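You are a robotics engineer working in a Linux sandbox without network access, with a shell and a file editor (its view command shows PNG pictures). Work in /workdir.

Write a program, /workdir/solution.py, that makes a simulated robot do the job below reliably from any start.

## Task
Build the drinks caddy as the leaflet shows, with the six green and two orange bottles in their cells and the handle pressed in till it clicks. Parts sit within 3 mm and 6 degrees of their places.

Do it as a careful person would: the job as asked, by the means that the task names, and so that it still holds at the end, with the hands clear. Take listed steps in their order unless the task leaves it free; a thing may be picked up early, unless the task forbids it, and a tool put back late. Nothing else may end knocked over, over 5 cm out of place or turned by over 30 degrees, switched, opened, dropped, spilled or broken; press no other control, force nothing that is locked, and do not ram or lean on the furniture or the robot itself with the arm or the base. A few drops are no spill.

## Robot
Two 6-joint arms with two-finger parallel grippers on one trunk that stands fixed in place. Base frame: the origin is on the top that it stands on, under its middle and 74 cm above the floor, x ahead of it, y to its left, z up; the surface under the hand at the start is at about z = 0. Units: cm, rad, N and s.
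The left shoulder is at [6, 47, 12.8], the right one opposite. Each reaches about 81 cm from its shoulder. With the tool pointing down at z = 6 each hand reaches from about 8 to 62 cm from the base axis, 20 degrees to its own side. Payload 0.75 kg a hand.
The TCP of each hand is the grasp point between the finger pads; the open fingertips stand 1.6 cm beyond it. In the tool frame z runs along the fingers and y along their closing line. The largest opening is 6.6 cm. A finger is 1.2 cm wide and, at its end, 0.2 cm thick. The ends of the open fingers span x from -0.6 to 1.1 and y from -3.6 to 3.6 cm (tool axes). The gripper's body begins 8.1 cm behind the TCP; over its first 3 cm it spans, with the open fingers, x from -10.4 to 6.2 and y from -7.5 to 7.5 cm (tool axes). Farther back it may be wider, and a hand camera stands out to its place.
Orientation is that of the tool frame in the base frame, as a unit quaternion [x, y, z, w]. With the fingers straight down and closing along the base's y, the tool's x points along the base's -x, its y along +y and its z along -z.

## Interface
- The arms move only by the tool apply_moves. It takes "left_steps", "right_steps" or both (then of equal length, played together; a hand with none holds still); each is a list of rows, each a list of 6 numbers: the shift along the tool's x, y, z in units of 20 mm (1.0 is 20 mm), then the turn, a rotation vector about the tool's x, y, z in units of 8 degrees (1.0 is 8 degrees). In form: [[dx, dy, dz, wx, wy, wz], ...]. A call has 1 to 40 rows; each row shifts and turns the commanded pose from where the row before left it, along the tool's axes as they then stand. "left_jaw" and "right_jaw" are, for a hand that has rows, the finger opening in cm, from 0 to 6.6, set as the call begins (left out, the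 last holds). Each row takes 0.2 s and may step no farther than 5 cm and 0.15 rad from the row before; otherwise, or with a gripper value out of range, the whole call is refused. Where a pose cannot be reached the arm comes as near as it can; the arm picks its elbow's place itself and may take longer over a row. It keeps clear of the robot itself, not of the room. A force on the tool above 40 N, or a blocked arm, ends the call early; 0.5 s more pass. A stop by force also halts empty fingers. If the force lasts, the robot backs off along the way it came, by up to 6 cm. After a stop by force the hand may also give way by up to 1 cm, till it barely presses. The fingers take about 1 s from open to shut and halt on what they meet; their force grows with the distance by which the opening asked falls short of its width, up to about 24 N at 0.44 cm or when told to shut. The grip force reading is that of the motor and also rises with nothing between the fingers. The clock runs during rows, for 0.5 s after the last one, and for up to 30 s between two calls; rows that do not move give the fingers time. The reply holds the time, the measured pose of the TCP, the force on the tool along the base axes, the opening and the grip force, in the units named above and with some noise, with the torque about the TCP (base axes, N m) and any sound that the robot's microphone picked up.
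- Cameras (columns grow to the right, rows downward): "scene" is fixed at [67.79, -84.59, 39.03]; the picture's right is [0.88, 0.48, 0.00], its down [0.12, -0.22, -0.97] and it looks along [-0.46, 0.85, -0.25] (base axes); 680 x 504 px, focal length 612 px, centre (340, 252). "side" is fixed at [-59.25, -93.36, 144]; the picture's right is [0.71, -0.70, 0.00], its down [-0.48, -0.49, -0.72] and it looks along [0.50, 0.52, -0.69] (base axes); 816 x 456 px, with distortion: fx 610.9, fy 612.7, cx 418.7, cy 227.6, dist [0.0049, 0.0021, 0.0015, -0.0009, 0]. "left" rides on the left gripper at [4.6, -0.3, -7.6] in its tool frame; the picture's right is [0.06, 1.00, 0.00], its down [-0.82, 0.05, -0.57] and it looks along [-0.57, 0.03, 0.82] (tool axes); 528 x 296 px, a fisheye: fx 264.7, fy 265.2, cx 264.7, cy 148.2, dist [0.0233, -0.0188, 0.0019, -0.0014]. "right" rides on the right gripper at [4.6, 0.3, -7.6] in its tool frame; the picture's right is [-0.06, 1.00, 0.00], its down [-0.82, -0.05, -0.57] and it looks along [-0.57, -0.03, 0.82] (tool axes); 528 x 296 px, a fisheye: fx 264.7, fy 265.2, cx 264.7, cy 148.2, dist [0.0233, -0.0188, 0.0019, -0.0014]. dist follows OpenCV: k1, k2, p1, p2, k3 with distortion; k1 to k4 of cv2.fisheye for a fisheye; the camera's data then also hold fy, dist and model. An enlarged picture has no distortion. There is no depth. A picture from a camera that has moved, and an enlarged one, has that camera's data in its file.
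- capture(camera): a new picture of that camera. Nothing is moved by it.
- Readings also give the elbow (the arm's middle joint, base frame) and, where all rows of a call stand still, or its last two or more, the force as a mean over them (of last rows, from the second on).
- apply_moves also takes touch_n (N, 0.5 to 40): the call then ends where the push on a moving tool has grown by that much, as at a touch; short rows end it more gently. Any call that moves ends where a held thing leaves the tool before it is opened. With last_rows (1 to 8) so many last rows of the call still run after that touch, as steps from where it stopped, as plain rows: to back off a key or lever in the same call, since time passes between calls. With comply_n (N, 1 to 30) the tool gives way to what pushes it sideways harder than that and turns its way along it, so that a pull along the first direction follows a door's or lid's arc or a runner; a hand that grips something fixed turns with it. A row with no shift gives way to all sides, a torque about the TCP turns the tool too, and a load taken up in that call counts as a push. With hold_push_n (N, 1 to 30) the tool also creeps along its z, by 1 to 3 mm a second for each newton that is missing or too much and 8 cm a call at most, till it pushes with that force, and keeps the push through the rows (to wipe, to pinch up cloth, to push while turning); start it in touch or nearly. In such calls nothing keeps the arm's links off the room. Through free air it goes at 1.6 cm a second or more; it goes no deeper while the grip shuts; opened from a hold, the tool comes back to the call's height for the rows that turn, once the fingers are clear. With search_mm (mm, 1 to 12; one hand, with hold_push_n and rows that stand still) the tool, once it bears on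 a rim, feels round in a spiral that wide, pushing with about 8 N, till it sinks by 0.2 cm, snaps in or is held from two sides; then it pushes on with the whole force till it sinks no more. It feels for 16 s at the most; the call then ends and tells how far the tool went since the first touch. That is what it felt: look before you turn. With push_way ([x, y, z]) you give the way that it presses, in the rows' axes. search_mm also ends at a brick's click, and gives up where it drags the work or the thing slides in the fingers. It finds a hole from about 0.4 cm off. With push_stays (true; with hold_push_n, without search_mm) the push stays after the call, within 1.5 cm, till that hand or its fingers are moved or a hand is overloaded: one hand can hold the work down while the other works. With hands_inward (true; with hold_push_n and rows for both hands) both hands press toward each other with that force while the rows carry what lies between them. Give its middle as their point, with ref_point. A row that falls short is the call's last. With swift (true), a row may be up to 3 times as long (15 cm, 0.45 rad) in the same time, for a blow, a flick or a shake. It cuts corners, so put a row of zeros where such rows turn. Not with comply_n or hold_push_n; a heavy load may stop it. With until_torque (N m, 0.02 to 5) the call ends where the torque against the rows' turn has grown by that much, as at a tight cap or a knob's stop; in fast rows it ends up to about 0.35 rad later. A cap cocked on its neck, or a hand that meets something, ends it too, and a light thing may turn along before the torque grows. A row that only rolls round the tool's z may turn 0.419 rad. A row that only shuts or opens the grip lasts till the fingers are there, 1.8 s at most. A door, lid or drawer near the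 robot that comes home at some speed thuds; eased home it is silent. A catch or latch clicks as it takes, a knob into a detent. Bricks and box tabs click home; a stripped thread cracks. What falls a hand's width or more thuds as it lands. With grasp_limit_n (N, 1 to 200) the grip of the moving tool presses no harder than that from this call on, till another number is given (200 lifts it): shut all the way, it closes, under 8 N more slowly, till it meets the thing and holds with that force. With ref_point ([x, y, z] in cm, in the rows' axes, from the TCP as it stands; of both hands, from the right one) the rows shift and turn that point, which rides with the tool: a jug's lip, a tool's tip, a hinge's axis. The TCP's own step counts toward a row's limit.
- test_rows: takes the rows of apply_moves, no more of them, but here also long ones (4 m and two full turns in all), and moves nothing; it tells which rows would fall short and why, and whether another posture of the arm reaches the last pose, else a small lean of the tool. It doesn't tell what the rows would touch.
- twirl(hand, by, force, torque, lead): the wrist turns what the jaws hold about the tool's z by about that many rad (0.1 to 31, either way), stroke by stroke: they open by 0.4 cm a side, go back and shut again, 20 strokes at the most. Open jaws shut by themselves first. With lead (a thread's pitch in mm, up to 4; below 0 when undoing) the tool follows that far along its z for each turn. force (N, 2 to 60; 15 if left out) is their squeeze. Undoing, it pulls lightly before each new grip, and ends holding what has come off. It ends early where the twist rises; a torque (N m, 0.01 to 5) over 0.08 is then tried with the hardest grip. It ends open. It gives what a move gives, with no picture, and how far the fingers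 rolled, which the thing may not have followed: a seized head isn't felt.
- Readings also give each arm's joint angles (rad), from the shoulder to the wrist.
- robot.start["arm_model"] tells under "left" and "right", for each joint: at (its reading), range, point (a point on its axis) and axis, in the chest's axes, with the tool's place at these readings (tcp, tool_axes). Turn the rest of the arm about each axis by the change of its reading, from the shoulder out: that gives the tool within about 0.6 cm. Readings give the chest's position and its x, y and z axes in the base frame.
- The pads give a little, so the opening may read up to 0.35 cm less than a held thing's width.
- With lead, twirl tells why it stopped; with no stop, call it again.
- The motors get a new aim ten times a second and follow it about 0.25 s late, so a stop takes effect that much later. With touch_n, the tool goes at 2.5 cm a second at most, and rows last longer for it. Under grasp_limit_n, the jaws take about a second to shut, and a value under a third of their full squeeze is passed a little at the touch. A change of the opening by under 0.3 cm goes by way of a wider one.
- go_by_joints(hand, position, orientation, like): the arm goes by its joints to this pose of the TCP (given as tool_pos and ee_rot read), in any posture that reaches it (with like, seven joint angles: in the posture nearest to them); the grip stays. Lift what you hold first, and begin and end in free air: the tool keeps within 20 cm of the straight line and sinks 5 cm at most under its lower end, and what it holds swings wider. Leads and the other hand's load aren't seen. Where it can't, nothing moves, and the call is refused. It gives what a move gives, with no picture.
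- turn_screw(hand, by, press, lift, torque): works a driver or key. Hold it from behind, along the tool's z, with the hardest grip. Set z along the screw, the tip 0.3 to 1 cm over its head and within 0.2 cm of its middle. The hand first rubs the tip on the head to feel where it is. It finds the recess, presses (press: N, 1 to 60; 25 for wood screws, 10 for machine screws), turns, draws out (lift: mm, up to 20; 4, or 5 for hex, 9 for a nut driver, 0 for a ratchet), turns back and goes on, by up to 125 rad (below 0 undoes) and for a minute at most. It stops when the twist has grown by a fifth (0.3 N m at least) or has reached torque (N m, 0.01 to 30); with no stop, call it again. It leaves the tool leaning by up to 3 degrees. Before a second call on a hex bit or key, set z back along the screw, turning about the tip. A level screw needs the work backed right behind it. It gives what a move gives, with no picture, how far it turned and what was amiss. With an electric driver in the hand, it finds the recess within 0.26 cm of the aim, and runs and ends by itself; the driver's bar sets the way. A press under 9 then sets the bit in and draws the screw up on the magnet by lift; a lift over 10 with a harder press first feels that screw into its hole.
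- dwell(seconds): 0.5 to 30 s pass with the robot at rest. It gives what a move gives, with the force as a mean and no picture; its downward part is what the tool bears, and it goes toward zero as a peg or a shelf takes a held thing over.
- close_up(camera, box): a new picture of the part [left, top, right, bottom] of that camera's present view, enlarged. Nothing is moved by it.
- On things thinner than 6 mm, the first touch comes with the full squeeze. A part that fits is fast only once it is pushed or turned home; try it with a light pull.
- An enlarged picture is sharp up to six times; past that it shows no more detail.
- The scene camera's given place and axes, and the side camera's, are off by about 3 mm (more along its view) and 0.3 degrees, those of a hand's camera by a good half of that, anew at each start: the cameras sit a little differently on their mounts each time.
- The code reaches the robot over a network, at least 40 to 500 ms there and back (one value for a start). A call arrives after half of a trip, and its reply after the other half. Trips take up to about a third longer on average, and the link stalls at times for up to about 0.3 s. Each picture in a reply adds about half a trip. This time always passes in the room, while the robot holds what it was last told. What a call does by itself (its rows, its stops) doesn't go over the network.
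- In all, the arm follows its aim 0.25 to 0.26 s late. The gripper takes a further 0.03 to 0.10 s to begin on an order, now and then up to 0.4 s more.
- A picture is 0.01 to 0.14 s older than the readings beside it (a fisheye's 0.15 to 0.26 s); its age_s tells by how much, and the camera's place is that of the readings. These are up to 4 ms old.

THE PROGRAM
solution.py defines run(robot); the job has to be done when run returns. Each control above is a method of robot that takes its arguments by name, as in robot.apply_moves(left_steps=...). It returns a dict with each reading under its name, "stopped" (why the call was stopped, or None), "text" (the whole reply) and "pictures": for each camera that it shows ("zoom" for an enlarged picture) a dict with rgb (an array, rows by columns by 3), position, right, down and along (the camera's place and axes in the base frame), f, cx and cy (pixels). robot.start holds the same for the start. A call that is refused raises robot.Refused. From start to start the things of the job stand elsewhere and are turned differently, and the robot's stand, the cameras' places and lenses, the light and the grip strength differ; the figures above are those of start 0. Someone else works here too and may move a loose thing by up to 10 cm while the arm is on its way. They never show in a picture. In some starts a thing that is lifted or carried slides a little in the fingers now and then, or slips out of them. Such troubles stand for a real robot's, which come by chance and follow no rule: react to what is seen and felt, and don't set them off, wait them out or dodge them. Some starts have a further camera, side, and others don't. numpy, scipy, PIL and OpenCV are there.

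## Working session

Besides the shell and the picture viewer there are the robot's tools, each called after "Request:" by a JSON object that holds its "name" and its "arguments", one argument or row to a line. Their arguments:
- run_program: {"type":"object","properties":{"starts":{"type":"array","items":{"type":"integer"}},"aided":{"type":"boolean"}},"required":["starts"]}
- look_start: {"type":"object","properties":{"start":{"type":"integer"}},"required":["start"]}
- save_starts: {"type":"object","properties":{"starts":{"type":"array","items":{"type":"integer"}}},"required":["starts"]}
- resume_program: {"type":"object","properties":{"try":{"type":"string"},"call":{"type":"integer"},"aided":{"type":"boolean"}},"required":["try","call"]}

Start 0 reads:
t: 0.0
left_tool_pos: [36.32, 20.67, 22.85]
left_ee_rot: [0.002, 1.0, 0.006, -0.008]
left_ft_force: [-0.6, -0.7, -0.7]
left_torque: [0.01, -0.03, 0.0]
left_width: 6.6
left_finger_force: 0.0
left_joint angles: [0.716, 0.159, 0.0, 1.368, 0.002, 1.635, 0.71]
left_elbow: [13.99, 39.99, 41.51]
right_tool_pos: [32.4, -13.85, 22.79]
right_ee_rot: [-0.004, 1.0, -0.008, -0.006]
right_ft_force: [-0.5, -0.3, -0.5]
right_torque: [0.0, 0.02, -0.01]
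right_width: 6.6
right_finger_force: 0.0
right_joint angles: [0.899, 0.239, 0.0, 1.258, 0.002, 1.665, 0.888]
right_elbow: [14.02, -36.91, 40.51]
chest position: [-0.01, -0.0, 12.8]
chest axes: [[1.0, -0.0004, 0.0], [0.0004, 1.0, 0.0], [0.0, 0.0, 1.0]]
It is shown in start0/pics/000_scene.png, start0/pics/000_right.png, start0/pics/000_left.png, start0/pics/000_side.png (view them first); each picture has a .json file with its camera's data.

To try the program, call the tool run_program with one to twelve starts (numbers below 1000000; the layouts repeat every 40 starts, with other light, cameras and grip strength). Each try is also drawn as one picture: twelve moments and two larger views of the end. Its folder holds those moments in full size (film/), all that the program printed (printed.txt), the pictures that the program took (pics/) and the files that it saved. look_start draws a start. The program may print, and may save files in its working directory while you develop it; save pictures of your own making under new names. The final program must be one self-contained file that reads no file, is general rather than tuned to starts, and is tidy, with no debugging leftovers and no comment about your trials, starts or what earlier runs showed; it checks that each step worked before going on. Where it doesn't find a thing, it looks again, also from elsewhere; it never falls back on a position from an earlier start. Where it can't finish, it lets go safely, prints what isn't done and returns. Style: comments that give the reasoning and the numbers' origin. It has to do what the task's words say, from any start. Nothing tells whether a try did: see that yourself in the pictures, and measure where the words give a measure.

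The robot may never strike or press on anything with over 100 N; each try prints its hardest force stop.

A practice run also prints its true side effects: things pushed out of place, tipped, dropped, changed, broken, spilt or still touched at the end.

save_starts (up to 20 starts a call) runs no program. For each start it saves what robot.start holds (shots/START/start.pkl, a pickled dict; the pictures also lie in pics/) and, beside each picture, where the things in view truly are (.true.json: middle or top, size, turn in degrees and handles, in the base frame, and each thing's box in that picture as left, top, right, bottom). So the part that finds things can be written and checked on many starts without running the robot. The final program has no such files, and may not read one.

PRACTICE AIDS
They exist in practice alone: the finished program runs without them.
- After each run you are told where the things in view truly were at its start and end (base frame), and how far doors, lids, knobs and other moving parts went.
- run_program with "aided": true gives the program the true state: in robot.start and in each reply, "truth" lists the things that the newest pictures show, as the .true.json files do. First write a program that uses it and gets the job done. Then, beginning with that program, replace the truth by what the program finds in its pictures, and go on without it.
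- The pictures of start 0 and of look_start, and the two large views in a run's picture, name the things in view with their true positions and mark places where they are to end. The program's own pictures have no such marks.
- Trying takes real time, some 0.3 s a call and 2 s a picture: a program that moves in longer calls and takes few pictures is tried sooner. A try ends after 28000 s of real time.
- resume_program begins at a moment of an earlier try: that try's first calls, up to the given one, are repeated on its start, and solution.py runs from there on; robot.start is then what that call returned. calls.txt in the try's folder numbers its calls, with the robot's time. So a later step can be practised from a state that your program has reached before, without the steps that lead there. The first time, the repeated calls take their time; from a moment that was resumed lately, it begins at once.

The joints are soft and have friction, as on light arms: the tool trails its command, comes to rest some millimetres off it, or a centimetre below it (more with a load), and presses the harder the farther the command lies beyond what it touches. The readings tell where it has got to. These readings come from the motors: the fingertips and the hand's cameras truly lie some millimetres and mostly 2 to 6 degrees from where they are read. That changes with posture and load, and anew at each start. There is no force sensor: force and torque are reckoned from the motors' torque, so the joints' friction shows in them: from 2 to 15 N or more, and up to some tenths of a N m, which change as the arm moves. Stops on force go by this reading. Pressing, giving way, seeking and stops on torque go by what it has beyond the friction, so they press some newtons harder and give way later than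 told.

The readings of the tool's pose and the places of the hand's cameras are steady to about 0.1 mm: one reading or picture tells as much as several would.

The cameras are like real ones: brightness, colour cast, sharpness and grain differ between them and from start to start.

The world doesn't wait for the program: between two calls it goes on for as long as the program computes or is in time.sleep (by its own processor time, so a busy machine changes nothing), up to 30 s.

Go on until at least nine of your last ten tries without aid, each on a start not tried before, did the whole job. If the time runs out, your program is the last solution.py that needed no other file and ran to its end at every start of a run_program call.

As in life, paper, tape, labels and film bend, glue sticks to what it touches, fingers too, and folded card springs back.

```bash
cd /workdir; ls -laR . | head -60; cat start0/pics/*.json; nproc; free -g; python3 -V; pip list 2>/dev/null
```

```text
.:
total 16
drwxr-xr-x  4 agent agent 4096 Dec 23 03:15 .
drwxr-xr-x 22 root  root  4096 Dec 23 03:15 ..
drwxr-xr-x  2 agent agent 4096 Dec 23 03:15 pics
drwxr-xr-x  3 agent agent 4096 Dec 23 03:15 start0

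./pics:
total 8
drwxr-xr-x 2 agent agent 4096 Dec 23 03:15 .
drwxr-xr-x 4 agent agent 4096 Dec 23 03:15 ..

./start0:
total 12
drwxr-xr-x 3 agent agent 4096 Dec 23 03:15 .
drwxr-xr-x 4 agent agent 4096 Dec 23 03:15 ..
drwxr-xr-x 2 agent agent 4096 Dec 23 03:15 pics

./start0/pics:
total 1428
drwxr-xr-x 2 agent agent   4096 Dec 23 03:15 .
drwxr-xr-x 3 agent agent   4096 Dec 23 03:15 ..
-rw-r--r-- 1 agent agent    272 Jan  1  1970 000_left.json
-rw-r--r-- 1 agent agent 218905 Jan  1  1970 000_left.png
-rw-r--r-- 1 agent agent    275 Jan  1  1970 000_right.json
-rw-r--r-- 1 agent agent 253756 Jan  1  1970 000_right.png
-rw-r--r-- 1 agent agent    194 Jan  1  1970 000_scene.json
-rw-r--r-- 1 agent agent 443819 Jan  1  1970 000_scene.png
-rw-r--r-- 1 agent agent    272 Jan  1  1970 000_side.json
-rw-r--r-- 1 agent agent 515854 Jan  1  1970 000_side.png
{"position": [31.85, 20.38, 30.41], "right": [-0.0551, 0.9984, 0.0126], "down": [0.8268, 0.0385, 0.5611], "along": [0.5598, 0.0413, -0.8276], "f": 264.7, "cx": 264.7, "cy": 148.2, "fy": 265.2, "dist": [0.0233, -0.0188, 0.0019, -0.0014], "model": "fisheye", "age_s": 0.222}{"position": [27.85, -13.51, 30.48], "right": [0.0517, 0.9986, -0.0165], "down": [0.8256, -0.0335, 0.5633], "along": [0.5619, -0.0427, -0.8261], "f": 264.7, "cx": 264.7, "cy": 148.2, "fy": 265.2, "dist": [0.0233, -0.0188, 0.0019, -0.0014], "model": "fisheye", "age_s": 0.172}{"position": [67.79, -84.59, 39.03], "right": [0.8791, 0.4766, 0.0], "down": [0.1172, -0.2162, -0.9693], "along": [-0.4619, 0.8521, -0.246], "f": 612.4, "cx": 340.0, "cy": 252.0, "age_s": 0.055}{"position": [-59.25, -93.36, 144.0], "right": [0.7141, -0.7, 0.0], "down": [-0.4849, -0.4946, -0.7213], "along": [0.5049, 0.5151, -0.6926], "f": 610.9, "cx": 418.7, "cy": 227.6, "fy": 612.7, "dist":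 [0.0049, 0.0021, 0.0015, -0.0009, 0], "model": "radial", "age_s": 0.103}2
               total        used        free      shared  buff/cache   available
Mem:               3           0           3           0           0           3
Swap:              0           0           0
Python 3.13.15
```

View /workdir/start0/pics/000_scene.png

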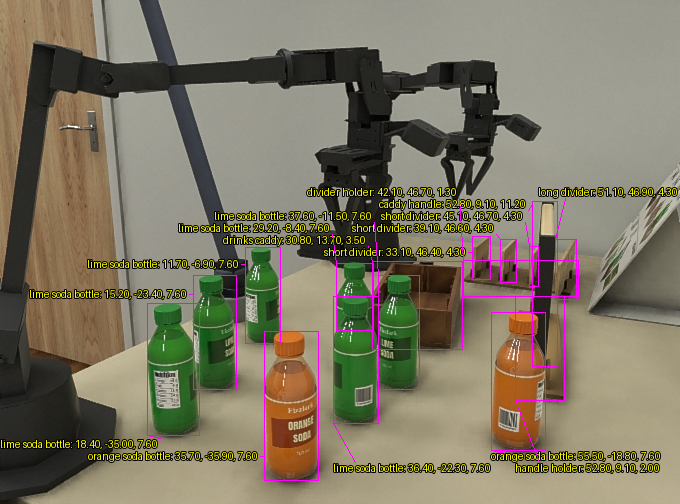

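View /workdir/start0/pics/000_right.png

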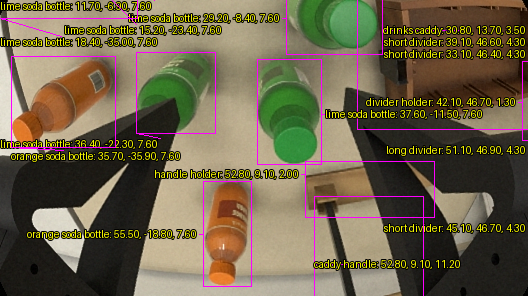

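View /workdir/start0/pics/000_left.png

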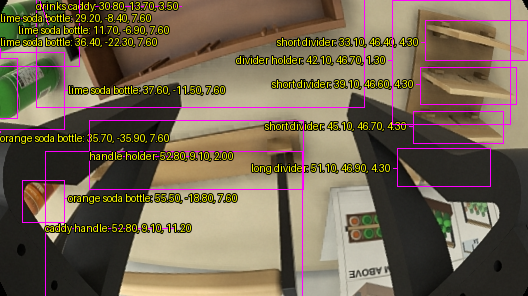

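View /workdir/start0/pics/000_side.png

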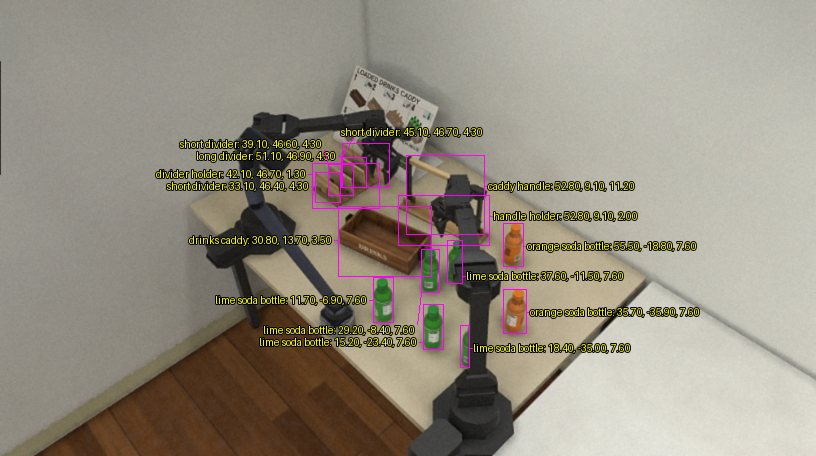

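Request:
{"name": "save_starts", "arguments": {
  "starts": [0,1,2,3,4,5,6,7,8,9,10,11,12,13,14,15,16,17,18,19]
}}

```text
shots/0: start.pkl, pics/000_scene.true.json, pics/000_right.true.json, pics/000_left.true.json, pics/000_side.true.json
shots/1: start.pkl, pics/000_scene.true.json, pics/000_right.true.json, pics/000_left.true.json, pics/000_side.true.json
shots/2: start.pkl, pics/000_scene.true.json, pics/000_right.true.json, pics/000_left.true.json, pics/000_side.true.json
shots/3: start.pkl, pics/000_scene.true.json, pics/000_right.true.json, pics/000_left.true.json, pics/000_side.true.json
shots/4: start.pkl, pics/000_scene.true.json, pics/000_right.true.json, pics/000_left.true.json, pics/000_side.true.json
shots/5: start.pkl, pics/000_scene.true.json, pics/000_right.true.json, pics/000_left.true.json, pics/000_side.true.json
shots/6: start.pkl, pics/000_scene.true.json, pics/000_right.true.json, pics/000_left.true.json, pics/000_side.true.json
shots/7: start.pkl, pics/000_scene.true.json, pics/000_right.true.json, pics/000_left.true.json, pics/000_side.true.json
shots/8: start.pkl, pics/000_scene.true.json, pics/000_right.true.json, pics/000_left.true.json, pics/000_side.true.json
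shots/9: start.pkl, pics/000_scene.true.json, pics/000_right.true.json, pics/000_left.true.json, pics/000_side.true.json
shots/10: start.pkl, pics/000_scene.true.json, pics/000_right.true.json, pics/000_left.true.json, pics/000_side.true.json
shots/11: start.pkl, pics/000_scene.true.json, pics/000_right.true.json, pics/000_left.true.json, pics/000_side.true.json
shots/12: start.pkl, pics/000_scene.true.json, pics/000_right.true.json, pics/000_left.true.json, pics/000_side.true.json
shots/13: start.pkl, pics/000_scene.true.json, pics/000_right.true.json, pics/000_left.true.json, pics/000_side.true.json
shots/14: start.pkl, pics/000_scene.true.json, pics/000_right.true.json, pics/000_left.true.json, pics/000_side.true.json
shots/15: start.pkl, pics/000_scene.true.json, pics/000_right.true.json, pics/000_left.true.json, pics/000_side.true.json
shots/16: start.pkl, pics/000_scene.true.json, pics/000_right.true.json, pics/000_left.true.json, pics/000_side.true.json
shots/17: start.pkl, pics/000_scene.true.json, pics/000_right.true.json, pics/000_left.true.json, pics/000_side.true.json
shots/18: start.pkl, pics/000_scene.true.json, pics/000_right.true.json, pics/000_left.true.json, pics/000_side.true.json
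shots/19: start.pkl, pics/000_scene.true.json, pics/000_right.true.json, pics/000_left.true.json, pics/000_side.true.json
```

Request:
{"name": "look_start", "arguments": {
  "start": 1
}}

```text
t: 0.0
left_tool_pos: [32.11, 14.64, 22.73]
left_ee_rot: [0.003, 1.0, 0.008, -0.007]
left_ft_force: [-0.8, -0.6, -0.6]
left_torque: [0.0, -0.01, 0.01]
left_width: 6.59
left_finger_force: 0.1
left_joint angles: [0.892, 0.209, 0.0, 1.302, 0.002, 1.651, 0.887]
left_elbow: [13.61, 37.6, 40.9]
right_tool_pos: [35.15, -22.5, 22.85]
right_ee_rot: [-0.003, 1.0, -0.005, -0.007]
right_ft_force: [-1.3, 0.4, 0.0]
right_torque: [0.0, -0.02, 0.01]
right_width: 6.59
right_finger_force: 0.2
right_joint angles: [0.698, 0.084, 0.0, 1.466, 0.002, 1.609, 0.693]
right_elbow: [12.5, -41.6, 42.19]
chest position: [0.01, 0.0, 12.8]
chest axes: [[1.0, 0.0, 0.0], [0.0, 1.0, 0.0], [0.0, 0.0, 1.0]]
pictures: runs/002_start1/pics/000_scene.png, runs/002_start1/pics/000_right.png, runs/002_start1/pics/000_left.png, runs/002_start1/pics/000_side.png
```

Request:
{"name": "save_starts", "arguments": {
  "starts": [20,21,22,23,24,25,26,27,28,29,30,31,32,33,34,35,36,37,38,39]
}}

```text
shots/20: start.pkl, pics/000_scene.true.json, pics/000_right.true.json, pics/000_left.true.json, pics/000_side.true.json
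shots/21: start.pkl, pics/000_scene.true.json, pics/000_right.true.json, pics/000_left.true.json, pics/000_side.true.json
shots/22: start.pkl, pics/000_scene.true.json, pics/000_right.true.json, pics/000_left.true.json, pics/000_side.true.json
shots/23: start.pkl, pics/000_scene.true.json, pics/000_right.true.json, pics/000_left.true.json, pics/000_side.true.json
shots/24: start.pkl, pics/000_scene.true.json, pics/000_right.true.json, pics/000_left.true.json, pics/000_side.true.json
shots/25: start.pkl, pics/000_scene.true.json, pics/000_right.true.json, pics/000_left.true.json, pics/000_side.true.json
shots/26: start.pkl, pics/000_scene.true.json, pics/000_right.true.json, pics/000_left.true.json, pics/000_side.true.json
shots/27: start.pkl, pics/000_scene.true.json, pics/000_right.true.json, pics/000_left.true.json, pics/000_side.true.json
shots/28: start.pkl, pics/000_scene.true.json, pics/000_right.true.json, pics/000_left.true.json, pics/000_side.true.json
shots/29: start.pkl, pics/000_scene.true.json, pics/000_right.true.json, pics/000_left.true.json, pics/000_side.true.json
shots/30: start.pkl, pics/000_scene.true.json, pics/000_right.true.json, pics/000_left.true.json, pics/000_side.true.json
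shots/31: start.pkl, pics/000_scene.true.json, pics/000_right.true.json, pics/000_left.true.json, pics/000_side.true.json
shots/32: start.pkl, pics/000_scene.true.json, pics/000_right.true.json, pics/000_left.true.json, pics/000_side.true.json
shots/33: start.pkl, pics/000_scene.true.json, pics/000_right.true.json, pics/000_left.true.json, pics/000_side.true.json
shots/34: start.pkl, pics/000_scene.true.json, pics/000_right.true.json, pics/000_left.true.json, pics/000_side.true.json
shots/35: start.pkl, pics/000_scene.true.json, pics/000_right.true.json, pics/000_left.true.json, pics/000_side.true.json
shots/36: start.pkl, pics/000_scene.true.json, pics/000_right.true.json, pics/000_left.true.json, pics/000_side.true.json
shots/37: start.pkl, pics/000_scene.true.json, pics/000_right.true.json, pics/000_left.true.json, pics/000_side.true.json
shots/38: start.pkl, pics/000_scene.true.json, pics/000_right.true.json, pics/000_left.true.json, pics/000_side.true.json
shots/39: start.pkl, pics/000_scene.true.json, pics/000_right.true.json, pics/000_left.true.json, pics/000_side.true.json
```

```bash
cd /workdir; cat shots/0/pics/000_scene.true.json; echo; ls shots/0/pics; python3 -c "
import pickle
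d=pickle.load(open('shots/0/start.pkl','rb'))
for k,v in d.items():
    if k=='pictures':
        for c,p in v.items(): print(c,{a:(b.shape if a=='rgb' else b) for a,b in p.items()})
    else: print(k,v)
import cv2,scipy,numpy,PIL
print(cv2.__version__,scipy.__version__,numpy.__version__,PIL.__version__)
"; python3 -c "help('modules')" 2>/dev/null | head -80; which gcc g++ cc clang
```

```text
{"time_s": 0.0, "things": [{"name": "drinks caddy", "centre": [30.8, 13.7, 3.5], "size": [29.4, 13.8, 7.0], "yaw": 104.0, "tilt": 0, "foot_top_z": [0.0, 7.0], "box": [372, 261, 462, 349]}, {"name": "long divider", "centre": [51.1, 46.9, 4.3], "size": [24.9, 0.6, 7.0], "yaw": -89.0, "tilt": 0, "foot_top_z": [0.8, 7.8], "box": [555, 239, 576, 299]}, {"name": "short divider", "centre": [33.1, 46.4, 4.3], "size": [12.1, 0.6, 7.0], "yaw": -89.0, "tilt": 0, "foot_top_z": [0.8, 7.8], "box": [472, 236, 490, 279]}, {"name": "short divider", "centre": [39.1, 46.6, 4.3], "size": [12.1, 0.6, 7.0], "yaw": -89.0, "tilt": 0, "foot_top_z": [0.8, 7.8], "box": [500, 239, 516, 282]}, {"name": "short divider", "centre": [45.1, 46.7, 4.3], "size": [12.1, 0.6, 7.0], "yaw": -89.0, "tilt": 0, "foot_top_z": [0.8, 7.8], "box": [529, 246, 538, 286]}, {"name": "lime soda bottle", "centre": [37.6, -11.5, 7.6], "size": [5.4, 5.4, 15.2], "yaw": -11.0, "tilt": 0, "foot_top_z": [0.0, 15.2], "box": [378, 275, 419, 389]}, {"name": "lime soda bottle", "centre": [29.2, -8.4, 7.6], "size": [5.4, 5.4, 15.2], "yaw": 173.0, "tilt": 0, "foot_top_z": [0.0, 15.2], "box": [336, 263, 373, 330]}, {"name": "lime soda bottle", "centre": [11.7, -6.9, 7.6], "size": [5.4, 5.4, 15.2], "yaw": 118.0, "tilt": 0, "foot_top_z": [0.0, 15.2], "box": [245, 247, 280, 343]}, {"name": "orange soda bottle", "centre": [55.5, -18.8, 7.6], "size":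 [5.4, 5.4, 15.2], "yaw": -140.0, "tilt": 0, "foot_top_z": [0.0, 15.2], "box": [491, 312, 545, 450]}, {"name": "lime soda bottle", "centre": [15.2, -23.4, 7.6], "size": [5.4, 5.4, 15.2], "yaw": 94.0, "tilt": 0, "foot_top_z": [0.0, 15.2], "box": [193, 275, 236, 389]}, {"name": "lime soda bottle", "centre": [18.4, -35.0, 7.6], "size": [5.4, 5.4, 15.2], "yaw": 159.0, "tilt": 0, "foot_top_z": [0.0, 15.2], "box": [147, 303, 199, 435]}, {"name": "lime soda bottle", "centre": [36.4, -22.3, 7.6], "size": [5.4, 5.4, 15.2], "yaw": -81.0, "tilt": 0, "foot_top_z": [0.0, 15.2], "box": [333, 296, 378, 423]}, {"name": "orange soda bottle", "centre": [35.7, -35.9, 7.6], "size": [5.4, 5.4, 15.2], "yaw": 58.0, "tilt": 0, "foot_top_z": [0.0, 15.2], "box": [264, 331, 318, 480]}, {"name": "caddy handle", "centre": [52.8, 9.1, 11.2], "size": [28.7, 2.0, 20.7], "yaw": -80.0, "tilt": 0, "foot_top_z": [0.8, 21.5], "box": [532, 201, 557, 366]}, {"name": "handle holder", "centre": [52.8, 9.1, 2.0], "size": [33.0, 7.0, 4.0], "yaw": -80.0, "tilt": 0, "foot_top_z": [0.0, 4.0], "box": [515, 296, 564, 400]}, {"name": "divider holder", "centre": [42.1, 46.7, 1.3], "size": [14.0, 22.0, 2.6], "yaw": -89.0, "tilt": 0, "foot_top_z": [0.0, 2.6], "box": [463, 260, 578, 296]}]}
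000_left.json
000_left.png
000_left.true.json
000_right.json
000_right.png
000_right.true.json
000_scene.json
000_scene.png
000_scene.true.json
000_side.json
000_side.png
000_side.true.json
stopped None
text t: 0.0
left_tool_pos: [36.32, 20.67, 22.85]
left_ee_rot: [0.002, 1.0, 0.006, -0.008]
left_ft_force: [-0.6, -0.7, -0.7]
left_torque: [0.01, -0.03, 0.0]
left_width: 6.6
left_finger_force: 0.0
left_joint angles: [0.716, 0.159, 0.0, 1.368, 0.002, 1.635, 0.71]
left_elbow: [13.99, 39.99, 41.51]
right_tool_pos: [32.4, -13.85, 22.79]
right_ee_rot: [-0.004, 1.0, -0.008, -0.006]
right_ft_force: [-0.5, -0.3, -0.5]
right_torque: [0.0, 0.02, -0.01]
right_width: 6.6
right_finger_force: 0.0
right_joint angles: [0.899, 0.239, 0.0, 1.258, 0.002, 1.665, 0.888]
right_elbow: [14.02, -36.91, 40.51]
chest position: [-0.01, -0.0, 12.8]
chest axes: [[1.0, -0.0004, 0.0], [0.0004, 1.0, 0.0], [0.0, 0.0, 1.0]]
t 0.0
left_tool_pos [36.32, 20.67, 22.85]
left_ee_rot [0.002, 1.0, 0.006, -0.008]
left_ft_force [-0.6, -0.7, -0.7]
left_torque [0.01, -0.03, 0.0]
left_width 6.6
left_finger_force 0.0
left_joint angles [0.716, 0.159, 0.0, 1.368, 0.002, 1.635, 0.71]
left_elbow [13.99, 39.99, 41.51]
right_tool_pos [32.4, -13.85, 22.79]
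right_ee_rot [-0.004, 1.0, -0.008, -0.006]
right_ft_force [-0.5, -0.3, -0.5]
right_torque [0.0, 0.02, -0.01]
right_width 6.6
right_finger_force 0.0
right_joint angles [0.899, 0.239, 0.0, 1.258, 0.002, 1.665, 0.888]
right_elbow [14.02, -36.91, 40.51]
chest position [-0.01, -0.0, 12.8]
chest axes [[1.0, -0.0004, 0.0], [0.0004, 1.0, 0.0], [0.0, 0.0, 1.0]]
scene {'position': array([ 67.79, -84.59,  39.03]), 'right': array([0.8791, 0.4766, 0.    ]), 'down': array([ 0.1172, -0.2162, -0.9693]), 'along': array([-0.4619,  0.8521, -0.246 ]), 'f': 612.4, 'cx': 340.0, 'cy': 252.0, 'age_s': 0.055, 'rgb': (504, 680, 3)}
right {'position': array([ 27.85, -13.51,  30.48]), 'right': array([ 0.0517,  0.9986, -0.0165]), 'down': array([ 0.8256, -0.0335,  0.5633]), 'along': array([ 0.5619, -0.0427, -0.8261]), 'f': 264.7, 'cx': 264.7, 'cy': 148.2, 'fy': 265.2, 'dist': array([ 0.0233, -0.0188,  0.0019, -0.0014]), 'model': 'fisheye', 'age_s': 0.172, 'rgb': (296, 528, 3)}
left {'position': array([31.85, 20.38, 30.41]), 'right': array([-0.0551,  0.9984,  0.0126]), 'down': array([0.8268, 0.0385, 0.5611]), 'along': array([ 0.5598,  0.0413, -0.8276]), 'f': 264.7, 'cx': 264.7, 'cy': 148.2, 'fy': 265.2, 'dist': array([ 0.0233, -0.0188,  0.0019, -0.0014]), 'model': 'fisheye', 'age_s': 0.222, 'rgb': (296, 528, 3)}
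side {'position': array([-59.25, -93.36, 144.  ]), 'right': array([ 0.7141, -0.7   ,  0.    ]), 'down': array([-0.4849, -0.4946, -0.7213]), 'along': array([ 0.5049,  0.5151, -0.6926]), 'f': 610.9, 'cx': 418.7, 'cy': 227.6, 'fy': 612.7, 'dist': array([ 0.0049,  0.0021,  0.0015, -0.0009,  0.    ]), 'model': 'radial', 'age_s': 0.103, 'rgb': (456, 816, 3)}
arm_model {'left': {'at': [0.71471, 0.15795, 0.0, 1.36851, 0.0014, 1.63555, 0.71017], 'range': [[-3.05433, 3.05433], [-1.81514, 1.22173], [0.0, 0.0], [0.03491, 3.10669], [-3.05433, 3.05433], [-1.8326, 2.19911], [-3.05433, 3.05433]], 'point': [[6.0, 47.0, -4.8], [6.0, 47.0, 0.0], [6.0, 47.0, 0.0], [14.01, 40.05, 28.69], [29.1, 26.96, 29.58], [36.64, 20.41, 30.02], [36.47, 20.54, 19.55]], 'axis': [[0.0, 0.0, -1.0], [0.6554, 0.7553, 0.0], [0.0, 0.0, 0.0], [0.6554, 0.7553, 0.0], [-0.7545, 0.6548, -0.0443], [0.6555, 0.7552, -0.0015], [0.0165, -0.0124, 0.9998]], 'slides': [False, False, False, False, False, False, False], 'tcp': [36.32, 20.66, 10.05], 'tool_axes': [[-0.9999, 0.0037, 0.0157], [0.0039, 0.9999, 0.0123], [-0.0157, 0.0124, -0.9998]]}, 'right': {'at': [0.89815, 0.23876, 0.0, 1.25786, 0.0014, 1.66522, 0.88855], 'range': [[-3.05433, 3.05433], [-1.81514, 1.22173], [0.0, 0.0], [0.03491, 3.10669], [-3.05433, 3.05433], [-1.8326, 2.19911], [-3.05433, 3.05433]], 'point': [[6.0, -47.0, -4.8], [6.0, -47.0, 0.0], [6.0, -47.0, 0.0], [14.03, -36.92, 27.74], [26.45, -21.32, 29.22], [32.67, -13.52, 29.96], [32.52, -13.68, 19.49]], 'axis': [[0.0, 0.0, 1.0], [-0.7822, 0.6231, 0.0], [0.0, 0.0, 0.0], [-0.7822, 0.6231, 0.0], [0.6214, 0.78, 0.074], [-0.7822, 0.623, 0.0014], [-0.0138, -0.0151, -0.9998]], 'slides': [False, False, False, False, False, False, False], 'tcp': [32.4, -13.82, 9.99], 'tool_axes': [[-0.9999, -0.0088, 0.0131], [-0.009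, 0.9998, -0.0149], [-0.013, -0.0151, -0.9998]]}}
4.12.0 1.16.1 2.3.5 12.3.0

Please wait a moment while I gather a list of all available modules...

OpenGL              _stat               fcntl               readline
PIL                 _statistics         filecmp             reprlib
__future__          _string             fileinput           resource
__hello__           _strptime           fnmatch             rlcompleter
__phello__          _struct             fractions           robot_link
_abc                _suggestions        fsspec              runpy
_aix_support        _symtable           ftplib              sched
_android_support    _sysconfig          functools           scipy
_apple_support      _sysconfigdata__linux_x86_64-linux-gnu gc                  secrets
_ast                _testbuffer         genericpath         select
_asyncio            _testcapi           getopt              selectors
_bisect             _testclinic         getpass             shelve
_blake2             _testclinic_limited gettext             shlex
_bz2                _testexternalinspection glfw                shutil
_codecs             _testimportmultiple glob                signal
_codecs_cn          _testinternalcapi   graphlib            site
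_codecs_hk          _testlimitedcapi    grp                 smtplib
_codecs_iso2022     _testmultiphase     gzip                socket
_codecs_jp          _testsinglephase    hashlib             socketserver
_codecs_kr          _thread             heapq               sqlite3
_codecs_tw          _threading_local    hmac                sre_compile
_collections        _tokenize           html                sre_constants
_collections_abc    _tracemalloc        http                sre_parse
_colorize           _typing             idlelib             ssl
_compat_pickle      _uuid               imaplib             stat
_compression        _warnings           importlib           statistics
_contextvars        _weakref            importlib_resources string
_csv                _weakrefset         inspect             stringprep
_ctypes             _xxtestfuzz         io                  struct
_ctypes_test        _zoneinfo           ipaddress           subprocess
_curses             abc                 itertools           symtable
_curses_panel       absl                json                sys
_datetime           antigravity         keyword             sysconfig
_dbm                argparse            linecache           syslog
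_decimal            array               locale              tabnanny
_elementtree        ast                 logging             tarfile
_functools          asyncio             lzma                tempfile
_gdbm               atexit              mailbox             termios
_hashlib            base64              marshal             test
_heapq              bdb                 math                textwrap
_imp                binascii            mimetypes           this
_interpchannels     bisect              mmap                threading
_interpqueues       builtins            modulefinder        time
_interpreters       bz2                 mujoco              timeit
_io                 cProfile            multiprocessing     tkinter
_ios_support        calendar            netrc               token
_json               cmath               ntpath              tokenize
_locale             cmd                 nturl2path          tomllib
_lsprof             code                numbers             trace
_lzma               codecs              numpy               traceback
_markupbase         codeop              opcode              tracemalloc
_md5                collections         operator            tty
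_multibytecodec     colorsys            optparse            turtle
_multiprocessing    compileall          os                  turtledemo
_opcode             concurrent          pathlib             types
_opcode_metadata    configparser        pdb                 typing
_operator           contextlib          pickle              typing_extensions
_osx_support        contextvars         pickletools         unicodedata
_pickle             copy                pkgutil             unittest
_posixshmem         copyreg             platform            urllib
_posixsubprocess    csv                 plistlib            uuid
_py_abc             ctypes              poplib              venv
_pydatetime         curses              posix               warnings
_pydecimal          cv2                 posixpath           wave
_pyio               dataclasses         pprint              weakref
_pylong             datetime            profile             webbrowser
_pyrepl             dbm                 pstats              wsgiref
_queue              decimal             pty                 xml
_random             difflib             pwd                 xmlrpc
_sha1               dis                 py_compile          xxlimited
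_sha2               doctest             pyclbr              xxlimited_35
_sha3               email               pydoc               xxsubtype
_signal             encodings           pydoc_data          zipapp
_sitebuiltins       ensurepip           pyexpat             zipfile
_socket             enum                queue               zipimport
_sqlite3            errno               quopri              zipp
_sre                etils               random              zlibwhich: no gcc in (/usr/local/sbin:/usr/local/bin:/usr/sbin:/usr/bin:/sbin:/bin)
which: no g++ in (/usr/local/sbin:/usr/local/bin:/usr/sbin:/usr/bin:/sbin:/bin)
which: no cc in (/usr/local/sbin:/usr/local/bin:/usr/sbin:/usr/bin:/sbin:/bin)
which: no clang in (/usr/local/sbin:/usr/local/bin:/usr/sbin:/usr/bin:/sbin:/bin)
```

```bash
cd /workdir; mkdir -p dev view; cat > dev/lay.py <<'E'
import json,glob,pickle,numpy as np
def truth(s):
    T={}
    for f in glob.glob(f'/workdir/shots/{s}/pics/*.true.json'):
        for t in json.load(open(f))['things']:
            T[(t['name'],tuple(t.get('centre',t.get('top',[0]))))]=t
    return list(T.values())
if __name__=='__main__':
  for s in range(40):
    T=truth(s); d=pickle.load(open(f'shots/{s}/start.pkl','rb'))
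    print(s,list(d['pictures']),d['pictures']['scene']['position'],d['pictures']['scene']['f'],d['pictures']['scene']['rgb'].shape,d['pictures']['left']['rgb'].shape,d['pictures']['left']['f'],d['pictures']['left'].get('model'),d['chest position'],d['arm_model']['left']['point'][1])
    for t in sorted(T,key=lambda t:t['name']):
        if 'bottle' in t['name']: continue
        print('    ',t['name'],t['centre'],t['size'],t['yaw'],{k:v for k,v in t.items() if k not in('name','centre','size','yaw','box','tilt')})
    print('    ',[(t['name'][0],t['centre'][:2]) for t in T if 'bottle' in t['name']],set(tuple(t['size']) for t in T if 'bottle' in t['name']))
E
python3 dev/lay.py | head -130
```

```text
0 ['scene', 'right', 'left', 'side'] [ 67.79 -84.59  39.03] 612.4 (504, 680, 3) (296, 528, 3) 264.7 fisheye [-0.01, -0.0, 12.8] [6.0, 47.0, 0.0]
     caddy handle [52.8, 9.1, 11.2] [28.7, 2.0, 20.7] -80.0 {'foot_top_z': [0.8, 21.5]}
     divider holder [42.1, 46.7, 1.3] [14.0, 22.0, 2.6] -89.0 {'foot_top_z': [0.0, 2.6]}
     drinks caddy [30.8, 13.7, 3.5] [29.4, 13.8, 7.0] 104.0 {'foot_top_z': [0.0, 7.0]}
     handle holder [52.8, 9.1, 2.0] [33.0, 7.0, 4.0] -80.0 {'foot_top_z': [0.0, 4.0]}
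     long divider [51.1, 46.9, 4.3] [24.9, 0.6, 7.0] -89.0 {'foot_top_z': [0.8, 7.8]}
     short divider [33.1, 46.4, 4.3] [12.1, 0.6, 7.0] -89.0 {'foot_top_z': [0.8, 7.8]}
     short divider [39.1, 46.6, 4.3] [12.1, 0.6, 7.0] -89.0 {'foot_top_z': [0.8, 7.8]}
     short divider [45.1, 46.7, 4.3] [12.1, 0.6, 7.0] -89.0 {'foot_top_z': [0.8, 7.8]}
     [('l', [37.6, -11.5]), ('l', [29.2, -8.4]), ('l', [11.7, -6.9]), ('o', [55.5, -18.8]), ('l', [15.2, -23.4]), ('l', [18.4, -35.0]), ('l', [36.4, -22.3]), ('o', [35.7, -35.9])] {(5.4, 5.4, 15.2)}
1 ['scene', 'right', 'left', 'side'] [ -48.41 -102.67   76.64] 692.4 (504, 680, 3) (296, 528, 3) 264.7 fisheye [0.01, 0.0, 12.8] [6.0, 47.0, 0.0]
     caddy handle [43.9, -0.3, 11.2] [28.7, 2.0, 20.7] -96.0 {'foot_top_z': [0.8, 21.5]}
     divider holder [30.3, 35.1, 1.3] [14.0, 22.0, 2.6] -97.0 {'foot_top_z': [0.0, 2.6]}
     drinks caddy [28.2, 3.6, 3.5] [29.4, 13.8, 7.0] -88.0 {'foot_top_z': [0.0, 7.0]}
     handle holder [43.9, -0.3, 2.0] [33.0, 7.0, 4.0] -96.0 {'foot_top_z': [0.0, 4.0]}
     long divider [39.2, 34.0, 4.3] [24.9, 0.6, 7.0] -97.0 {'foot_top_z': [0.8, 7.8]}
     short divider [21.3, 36.1, 4.3] [12.1, 0.6, 7.0] -97.0 {'foot_top_z': [0.8, 7.8]}
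     short divider [27.3, 35.4, 4.3] [12.1, 0.6, 7.0] -97.0 {'foot_top_z': [0.8, 7.8]}
     short divider [33.3, 34.7, 4.3] [12.1, 0.6, 7.0] -97.0 {'foot_top_z': [0.8, 7.8]}
     [('l', [52.9, -23.2]), ('l', [5.0, -18.6]), ('l', [22.3, -39.7]), ('o', [42.8, -22.7]), ('l', [17.1, -16.5]), ('l', [37.1, -31.4]), ('l', [8.2, -31.7]), ('o', [28.5, -17.1])] {(5.4, 5.4, 15.2)}
2 ['scene', 'right', 'left', 'side'] [ 59.1  -99.11  52.11] 692.4 (504, 680, 3) (296, 528, 3) 264.7 fisheye [0.02, 0.0, 12.8] [6.0, 47.0, 0.0]
     caddy handle [52.2, -10.6, 11.2] [28.7, 2.0, 20.7] -87.0 {'foot_top_z': [0.8, 21.5]}
     divider holder [31.6, 27.6, 1.3] [14.0, 22.0, 2.6] -76.0 {'foot_top_z': [0.0, 2.6]}
     drinks caddy [39.0, -0.1, 3.5] [29.4, 13.8, 7.0] -89.0 {'foot_top_z': [0.0, 7.0]}
     handle holder [52.2, -10.6, 2.0] [33.0, 7.0, 4.0] -87.0 {'foot_top_z': [0.0, 4.0]}
     long divider [40.4, 29.8, 4.3] [24.9, 0.6, 7.0] -76.0 {'foot_top_z': [0.8, 7.8]}
     short divider [22.9, 25.5, 4.3] [12.1, 0.6, 7.0] -76.0 {'foot_top_z': [0.8, 7.8]}
     short divider [28.7, 26.9, 4.3] [12.1, 0.6, 7.0] -76.0 {'foot_top_z': [0.8, 7.8]}
     short divider [34.6, 28.4, 4.3] [12.1, 0.6, 7.0] -76.0 {'foot_top_z': [0.8, 7.8]}
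     [('l', [61.7, -27.0]), ('l', [24.6, -2.8]), ('l', [37.4, -25.6]), ('o', [58.2, -39.0]), ('l', [33.1, -39.4]), ('l', [15.3, -7.4]), ('l', [24.9, -52.8]), ('o', [19.5, -34.7])] {(5.4, 5.4, 15.2)}
3 ['scene', 'right', 'left', 'side'] [-38.54 -68.61  42.22] 692.4 (504, 680, 3) (296, 528, 3) 264.7 fisheye [-0.0, -0.0, 12.8] [6.0, 47.0, 0.0]
     caddy handle [50.4, 0.6, 11.2] [28.7, 2.0, 20.7] -95.0 {'foot_top_z': [0.8, 21.5]}
     divider holder [38.7, 37.0, 1.3] [14.0, 22.0, 2.6] -86.0 {'foot_top_z': [0.0, 2.6]}
     drinks caddy [23.7, 12.2, 3.5] [29.4, 13.8, 7.0] -4.0 {'foot_top_z': [0.0, 7.0]}
     handle holder [50.4, 0.6, 2.0] [33.0, 7.0, 4.0] -95.0 {'foot_top_z': [0.0, 4.0]}
     long divider [47.7, 37.6, 4.3] [24.9, 0.6, 7.0] -86.0 {'foot_top_z': [0.8, 7.8]}
     short divider [29.7, 36.4, 4.3] [12.1, 0.6, 7.0] -86.0 {'foot_top_z': [0.8, 7.8]}
     short divider [35.7, 36.8, 4.3] [12.1, 0.6, 7.0] -86.0 {'foot_top_z': [0.8, 7.8]}
     short divider [41.7, 37.2, 4.3] [12.1, 0.6, 7.0] -86.0 {'foot_top_z': [0.8, 7.8]}
     [('l', [50.3, -33.3]), ('l', [63.6, -5.7]), ('l', [15.0, -30.1]), ('o', [35.8, -6.7]), ('l', [43.4, -46.0]), ('l', [14.3, -1.9]), ('l', [20.7, -10.2]), ('o', [36.4, -23.0])] {(5.4, 5.4, 15.2)}
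4 ['scene', 'right', 'left', 'side'] [-44.15 -79.44  51.76] 633.7 (504, 680, 3) (296, 528, 3) 264.7 fisheye [-0.0, -0.01, 12.79] [6.0, 47.0, 0.0]
     caddy handle [48.7, 1.4, 11.2] [28.7, 2.0, 20.7] -95.0 {'foot_top_z': [0.8, 21.5]}
     divider holder [28.0, 42.0, 1.3] [14.0, 22.0, 2.6] -83.0 {'foot_top_z': [0.0, 2.6]}
     drinks caddy [31.0, 12.4, 3.5] [29.4, 13.8, 7.0] -80.0 {'foot_top_z': [0.0, 7.0]}
     handle holder [48.7, 1.4, 2.0] [33.0, 7.0, 4.0] -95.0 {'foot_top_z': [0.0, 4.0]}
     long divider [36.9, 43.1, 4.3] [24.9, 0.6, 7.0] -83.0 {'foot_top_z': [0.8, 7.8]}
     short divider [19.1, 41.0, 4.3] [12.1, 0.6, 7.0] -83.0 {'foot_top_z': [0.8, 7.8]}
     short divider [25.0, 41.7, 4.3] [12.1, 0.6, 7.0] -83.0 {'foot_top_z': [0.8, 7.8]}
     short divider [31.0, 42.4, 4.3] [12.1, 0.6, 7.0] -83.0 {'foot_top_z': [0.8, 7.8]}
     [('l', [50.6, -28.7]), ('l', [28.4, -9.2]), ('l', [5.7, -19.0]), ('o', [34.1, -46.8]), ('l', [12.7, 0.7]), ('l', [34.7, -18.3]), ('l', [41.2, -28.6]), ('o', [17.1, -36.3])] {(5.4, 5.4, 15.2)}
5 ['scene', 'right', 'left', 'side'] [-35.44 -63.75  63.49] 668.3 (504, 680, 3) (296, 528, 3) 264.7 fisheye [0.0, -0.0, 12.79] [6.0, 47.0, 0.0]
     caddy handle [51.7, -2.6, 11.2] [28.7, 2.0, 20.7] -87.0 {'foot_top_z': [0.8, 21.5]}
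     divider holder [31.2, 35.8, 1.3] [14.0, 22.0, 2.6] -108.0 {'foot_top_z': [0.0, 2.6]}
     drinks caddy [36.5, 2.8, 3.5] [29.4, 13.8, 7.0] -87.0 {'foot_top_z': [0.0, 7.0]}
     handle holder [51.7, -2.6, 2.0] [33.0, 7.0, 4.0] -87.0 {'foot_top_z': [0.0, 4.0]}
     long divider [39.7, 33.1, 4.3] [24.9, 0.6, 7.0] -108.0 {'foot_top_z': [0.8, 7.8]}
     short divider [22.6, 38.5, 4.3] [12.1, 0.6, 7.0] -108.0 {'foot_top_z': [0.8, 7.8]}
     short divider [28.3, 36.7, 4.3] [12.1, 0.6, 7.0] -108.0 {'foot_top_z': [0.8, 7.8]}
     short divider [34.0, 34.9, 4.3] [12.1, 0.6, 7.0] -108.0 {'foot_top_z': [0.8, 7.8]}
     [('l', [40.8, -27.8]), ('l', [29.0, -20.4]), ('l', [42.9, -19.7]), ('o', [22.8, 2.7]), ('l', [43.0, -37.5]), ('l', [12.8, -10.2]), ('l', [56.5, -42.4]), ('o', [29.3, -32.3])] {(5.4, 5.4, 15.2)}
6 ['scene', 'right', 'left', 'side'] [-32.34 -67.14  40.22] 692.4 (504, 680, 3) (296, 528, 3) 264.7 fisheye [0.01, 0.01, 12.8] [6.0, 47.0, 0.0]
     caddy handle [51.5, 12.0, 11.2] [28.7, 2.0, 20.7] -90.0 {'foot_top_z': [0.8, 21.5]}
     divider holder [29.1, 47.4, 1.3] [14.0, 22.0, 2.6] -63.0 {'foot_top_z': [0.0, 2.6]}
     drinks caddy [37.9, 14.9, 3.5] [29.4, 13.8, 7.0] -92.0 {'foot_top_z': [0.0, 7.0]}
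     handle holder [51.5, 12.0, 2.0] [33.0, 7.0, 4.0] -90.0 {'foot_top_z': [0.0, 4.0]}
     long divider [37.1, 51.5, 4.3] [24.9, 0.6, 7.0] -63.0 {'foot_top_z': [0.8, 7.8]}
     short divider [21.1, 43.3, 4.3] [12.1, 0.6, 7.0] -63.0 {'foot_top_z': [0.8, 7.8]}
     short divider [26.4, 46.1, 4.3] [12.1, 0.6, 7.0] -63.0 {'foot_top_z': [0.8, 7.8]}
     short divider [31.8, 48.8, 4.3] [12.1, 0.6, 7.0] -63.0 {'foot_top_z': [0.8, 7.8]}
     [('l', [57.2, -10.2]), ('l', [12.7, -29.1]), ('l', [28.9, -10.0]), ('o', [33.4, -21.2]), ('l', [22.3, 22.0]), ('l', [37.8, -7.8]), ('l', [65.5, 11.1]), ('o', [15.3, -20.6])] {(5.4, 5.4, 15.2)}
7 ['scene', 'right', 'left', 'side'] [ -83.75 -135.4    52.27] 692.4 (504, 680, 3) (296, 528, 3) 264.7 fisheye [-0.0, -0.0, 12.8] [6.0, 47.0, 0.0]
     caddy handle [49.6, 5.6, 11.2] [28.7, 2.0, 20.7] -97.0 {'foot_top_z': [0.8, 21.5]}
     divider holder [31.4, 43.2, 1.3] [14.0, 22.0, 2.6] -74.0 {'foot_top_z': [0.0, 2.6]}
     drinks caddy [32.2, 11.7, 3.5] [29.4, 13.8, 7.0] -91.0 {'foot_top_z': [0.0, 7.0]}
     handle holder [49.6, 5.6, 2.0] [33.0, 7.0, 4.0] -97.0 {'foot_top_z': [0.0, 4.0]}
     long divider [40.0, 45.7, 4.3] [24.9, 0.6, 7.0] -74.0 {'foot_top_z': [0.8, 7.8]}
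     short divider [22.7, 40.6, 4.3] [12.1, 0.6, 7.0] -74.0 {'foot_top_z': [0.8, 7.8]}
     short divider [28.5, 42.3, 4.3] [12.1, 0.6, 7.0] -74.0 {'foot_top_z': [0.8, 7.8]}
     short divider [34.3, 44.0, 4.3] [12.1, 0.6, 7.0] -74.0 {'foot_top_z': [0.8, 7.8]}
     [('l', [53.0, -24.6]), ('l', [15.8, -16.4]), ('l', [42.1, -20.9]), ('o', [15.0, -6.5]), ('l', [25.2, -15.5]), ('l', [14.0, 7.1]), ('l', [46.6, -34.3]), ('o', [25.7, -42.5])] {(5.4, 5.4, 15.2)}
8 ['scene', 'right', 'left', 'side'] [-27.59 -69.05  55.17] 692.4 (504, 680, 3) (296, 528, 3) 264.7 fisheye [0.0, -0.01, 12.79] [6.0, 47.0, 0.0]
     caddy handle [50.7, 5.5, 11.2] [28.7, 2.0, 20.7] -89.0 {'foot_top_z': [0.8, 21.5]}
     divider holder [40.7, 44.7, 1.3] [14.0, 22.0, 2.6] -83.0 {'foot_top_z': [0.0, 2.6]}
     drinks caddy [31.8, 18.2, 3.5] [29.4, 13.8, 7.0] 92.0 {'foot_top_z': [0.0, 7.0]}
     handle holder [50.7, 5.5, 2.0] [33.0, 7.0, 4.0] -89.0 {'foot_top_z': [0.0, 4.0]}
     long divider [49.6, 45.7, 4.3] [24.9, 0.6, 7.0] -83.0 {'foot_top_z': [0.8, 7.8]}
     short divider [31.7, 43.6, 4.3] [12.1, 0.6, 7.0] -83.0 {'foot_top_z': [0.8, 7.8]}
     short divider [37.7, 44.3, 4.3] [12.1, 0.6, 7.0] -83.0 {'foot_top_z': [0.8, 7.8]}
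     short divider [43.6, 45.0, 4.3] [12.1, 0.6, 7.0] -83.0 {'foot_top_z': [0.8, 7.8]}
     [('l', [39.3, -2.9]), ('l', [18.9, -28.9]), ('l', [34.7, -29.5]), ('o', [14.9, -15.0]), ('l', [41.0, -16.1]), ('l', [47.4, -29.8]), ('l', [30.2, -8.7]), ('o', [17.4, 8.2])] {(5.4, 5.4, 15.2)}
9 ['scene', 'right', 'left', 'side'] [  25.12 -105.87   58.78] 659.4 (504, 680, 3) (296, 528, 3) 264.7 fisheye [0.0, -0.01, 12.82] [6.0, 47.0, 0.0]
     caddy handle [44.6, -1.1, 11.2] [28.7, 2.0, 20.7] -92.0 {'foot_top_z': [0.8, 21.5]}
     divider holder [30.8, 35.6, 1.3] [14.0, 22.0, 2.6] -81.0 {'foot_top_z': [0.0, 2.6]}
     drinks caddy [21.8, 8.7, 3.5] [29.4, 13.8, 7.0] 92.0 {'foot_top_z': [0.0, 7.0]}
     handle holder [44.6, -1.1, 2.0] [33.0, 7.0, 4.0] -92.0 {'foot_top_z': [0.0, 4.0]}
     long divider [39.7, 36.9, 4.3] [24.9, 0.6, 7.0] -81.0 {'foot_top_z': [0.8, 7.8]}
     short divider [21.9, 34.2, 4.3] [12.1, 0.6, 7.0] -81.0 {'foot_top_z': [0.8, 7.8]}
     short divider [27.8, 35.1, 4.3] [12.1, 0.6, 7.0] -81.0 {'foot_top_z': [0.8, 7.8]}
     short divider [33.7, 36.0, 4.3] [12.1, 0.6, 7.0] -81.0 {'foot_top_z': [0.8, 7.8]}
     [('l', [21.6, -17.5]), ('l', [47.9, -32.4]), ('l', [16.1, -30.7]), ('o', [60.5, -9.5]), ('l', [12.6, -13.2]), ('l', [32.0, -17.2]), ('l', [18.3, -59.7]), ('o', [32.5, -34.3])] {(5.4, 5.4, 15.2)}
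10 ['scene', 'right', 'left', 'side'] [ 27.66 -97.61  46.81] 692.4 (504, 680, 3) (296, 528, 3) 264.7 fisheye [-0.01, 0.01, 12.78] [6.0, 47.0, 0.0]
     caddy handle [51.0, 3.4, 11.2] [28.7, 2.0, 20.7] -87.0 {'foot_top_z': [0.8, 21.5]}
     divider holder [44.6, 36.0, 1.3] [14.0, 22.0, 2.6] -88.0 {'foot_top_z': [0.0, 2.6]}
     drinks caddy [23.7, 7.1, 3.5] [29.4, 13.8, 7.0] -16.0 {'foot_top_z': [0.0, 7.0]}
     handle holder [51.0, 3.4, 2.0] [33.0, 7.0, 4.0] -87.0 {'foot_top_z': [0.0, 4.0]}
     long divider [53.6, 36.3, 4.3] [24.9, 0.6, 7.0] -88.0 {'foot_top_z': [0.8, 7.8]}
     short divider [35.6, 35.7, 4.3] [12.1, 0.6, 7.0] -88.0 {'foot_top_z': [0.8, 7.8]}
     short divider [41.6, 35.9, 4.3] [12.1, 0.6, 7.0] -88.0 {'foot_top_z': [0.8, 7.8]}
     short divider [47.6, 36.1, 4.3] [12.1, 0.6, 7.0] -88.0 {'foot_top_z': [0.8, 7.8]}
     [('l', [55.1, -40.3]), ('l', [38.9, -12.6]), ('l', [62.9, -20.7]), ('o', [33.6, -28.0]), ('l', [41.2, -46.8]), ('l', [26.3, -12.7]), ('l', [54.4, -21.7]), ('o', [27.3, -39.8])] {(5.4, 5.4, 15.2)}
11 ['scene', 'right', 'left', 'side'] [ -44.69 -115.19   68.58] 692.4 (504, 680, 3) (296, 528, 3) 264.7 fisheye [-0.01, -0.0, 12.81] [6.0, 47.0, 0.0]
     caddy handle [52.9, -4.7, 11.2] [28.7, 2.0, 20.7] -81.0 {'foot_top_z': [0.8, 21.5]}
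     divider holder [37.7, 36.8, 1.3] [14.0, 22.0, 2.6] -95.0 {'foot_top_z': [0.0, 2.6]}
     drinks caddy [27.0, 15.0, 3.5] [29.4, 13.8, 7.0] -10.0 {'foot_top_z': [0.0, 7.0]}
     handle holder [52.9, -4.7, 2.0] [33.0, 7.0, 4.0] -81.0 {'foot_top_z': [0.0, 4.0]}
     long divider [46.6, 36.0, 4.3] [24.9, 0.6, 7.0] -95.0 {'foot_top_z': [0.8, 7.8]}
     short divider [28.7, 37.6, 4.3] [12.1, 0.6, 7.0] -95.0 {'foot_top_z': [0.8, 7.8]}
     short divider [34.7, 37.1, 4.3] [12.1, 0.6, 7.0] -95.0 {'foot_top_z': [0.8, 7.8]}
     short divider [40.6, 36.5, 4.3] [12.1, 0.6, 7.0] -95.0 {'foot_top_z': [0.8, 7.8]}
     [('l', [31.6, -26.1]), ('l', [36.7, -12.0]), ('l', [52.9, -37.1]), ('o', [12.8, -27.7]), ('l', [13.3, -2.1]), ('l', [36.3, -1.1]), ('l', [65.2, 7.3]), ('o', [29.1, -53.2])] {(5.4, 5.4, 15.2)}
12 ['scene', 'right', 'left', 'side'] [ -49.39 -127.69   62.12] 692.4 (504, 680, 3) (296, 528, 3) 264.7 fisheye [0.01, 0.02, 12.83] [6.0, 47.0, 0.0]
     caddy handle [50.1, 3.2, 11.2] [28.7, 2.0, 20.7] -90.0 {'foot_top_z': [0.8, 21.5]}
     divider holder [45.4, 37.5, 1.3] [14.0, 22.0, 2.6] -87.0 {'foot_top_z': [0.0, 2.6]}
     drinks caddy [24.8, 7.9, 3.5] [29.4, 13.8, 7.0] -12.0 {'foot_top_z': [0.0, 7.0]}
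     handle holder [50.1, 3.2, 2.0] [33.0, 7.0, 4.0] -90.0 {'foot_top_z': [0.0, 4.0]}
     long divider [54.4, 37.9, 4.3] [24.9, 0.6, 7.0] -87.0 {'foot_top_z': [0.8, 7.8]}
     short divider [36.4, 37.1, 4.3] [12.1, 0.6, 7.0] -87.0 {'foot_top_z': [0.8, 7.8]}
     short divider [42.4, 37.4, 4.3] [12.1, 0.6, 7.0] -87.0 {'foot_top_z': [0.8, 7.8]}
     short divider [48.4, 37.6, 4.3] [12.1, 0.6, 7.0] -87.0 {'foot_top_z': [0.8, 7.8]}
     [('l', [68.1, -17.4]), ('l', [22.9, -32.7]), ('l', [59.3, -40.5]), ('o', [8.0, -32.6]), ('l', [32.7, -27.2]), ('l', [51.2, -19.3]), ('l', [59.1, -22.0]), ('o', [38.4, -13.5])] {(5.4, 5.4, 15.2)}Traceback (most recent call last):
  File "/workdir/dev/lay.py", line 15, in <module>
    print('    ',[(t['name'][0],t['centre'][:2]) for t in T if 'bottle' in t['name']],set(tuple(t['size']) for t in T if 'bottle' in t['name']))
    ~~~~~^^^^^^^^^^^^^^^^^^^^^^^^^^^^^^^^^^^^^^^^^^^^^^^^^^^^^^^^^^^^^^^^^^^^^^^^^^^^^^^^^^^^^^^^^^^^^^^^^^^^^^^^^^^^^^^^^^^^^^^^^^^^^^^^^^^^^^^
BrokenPipeError: [Errno 32] Broken pipe
```

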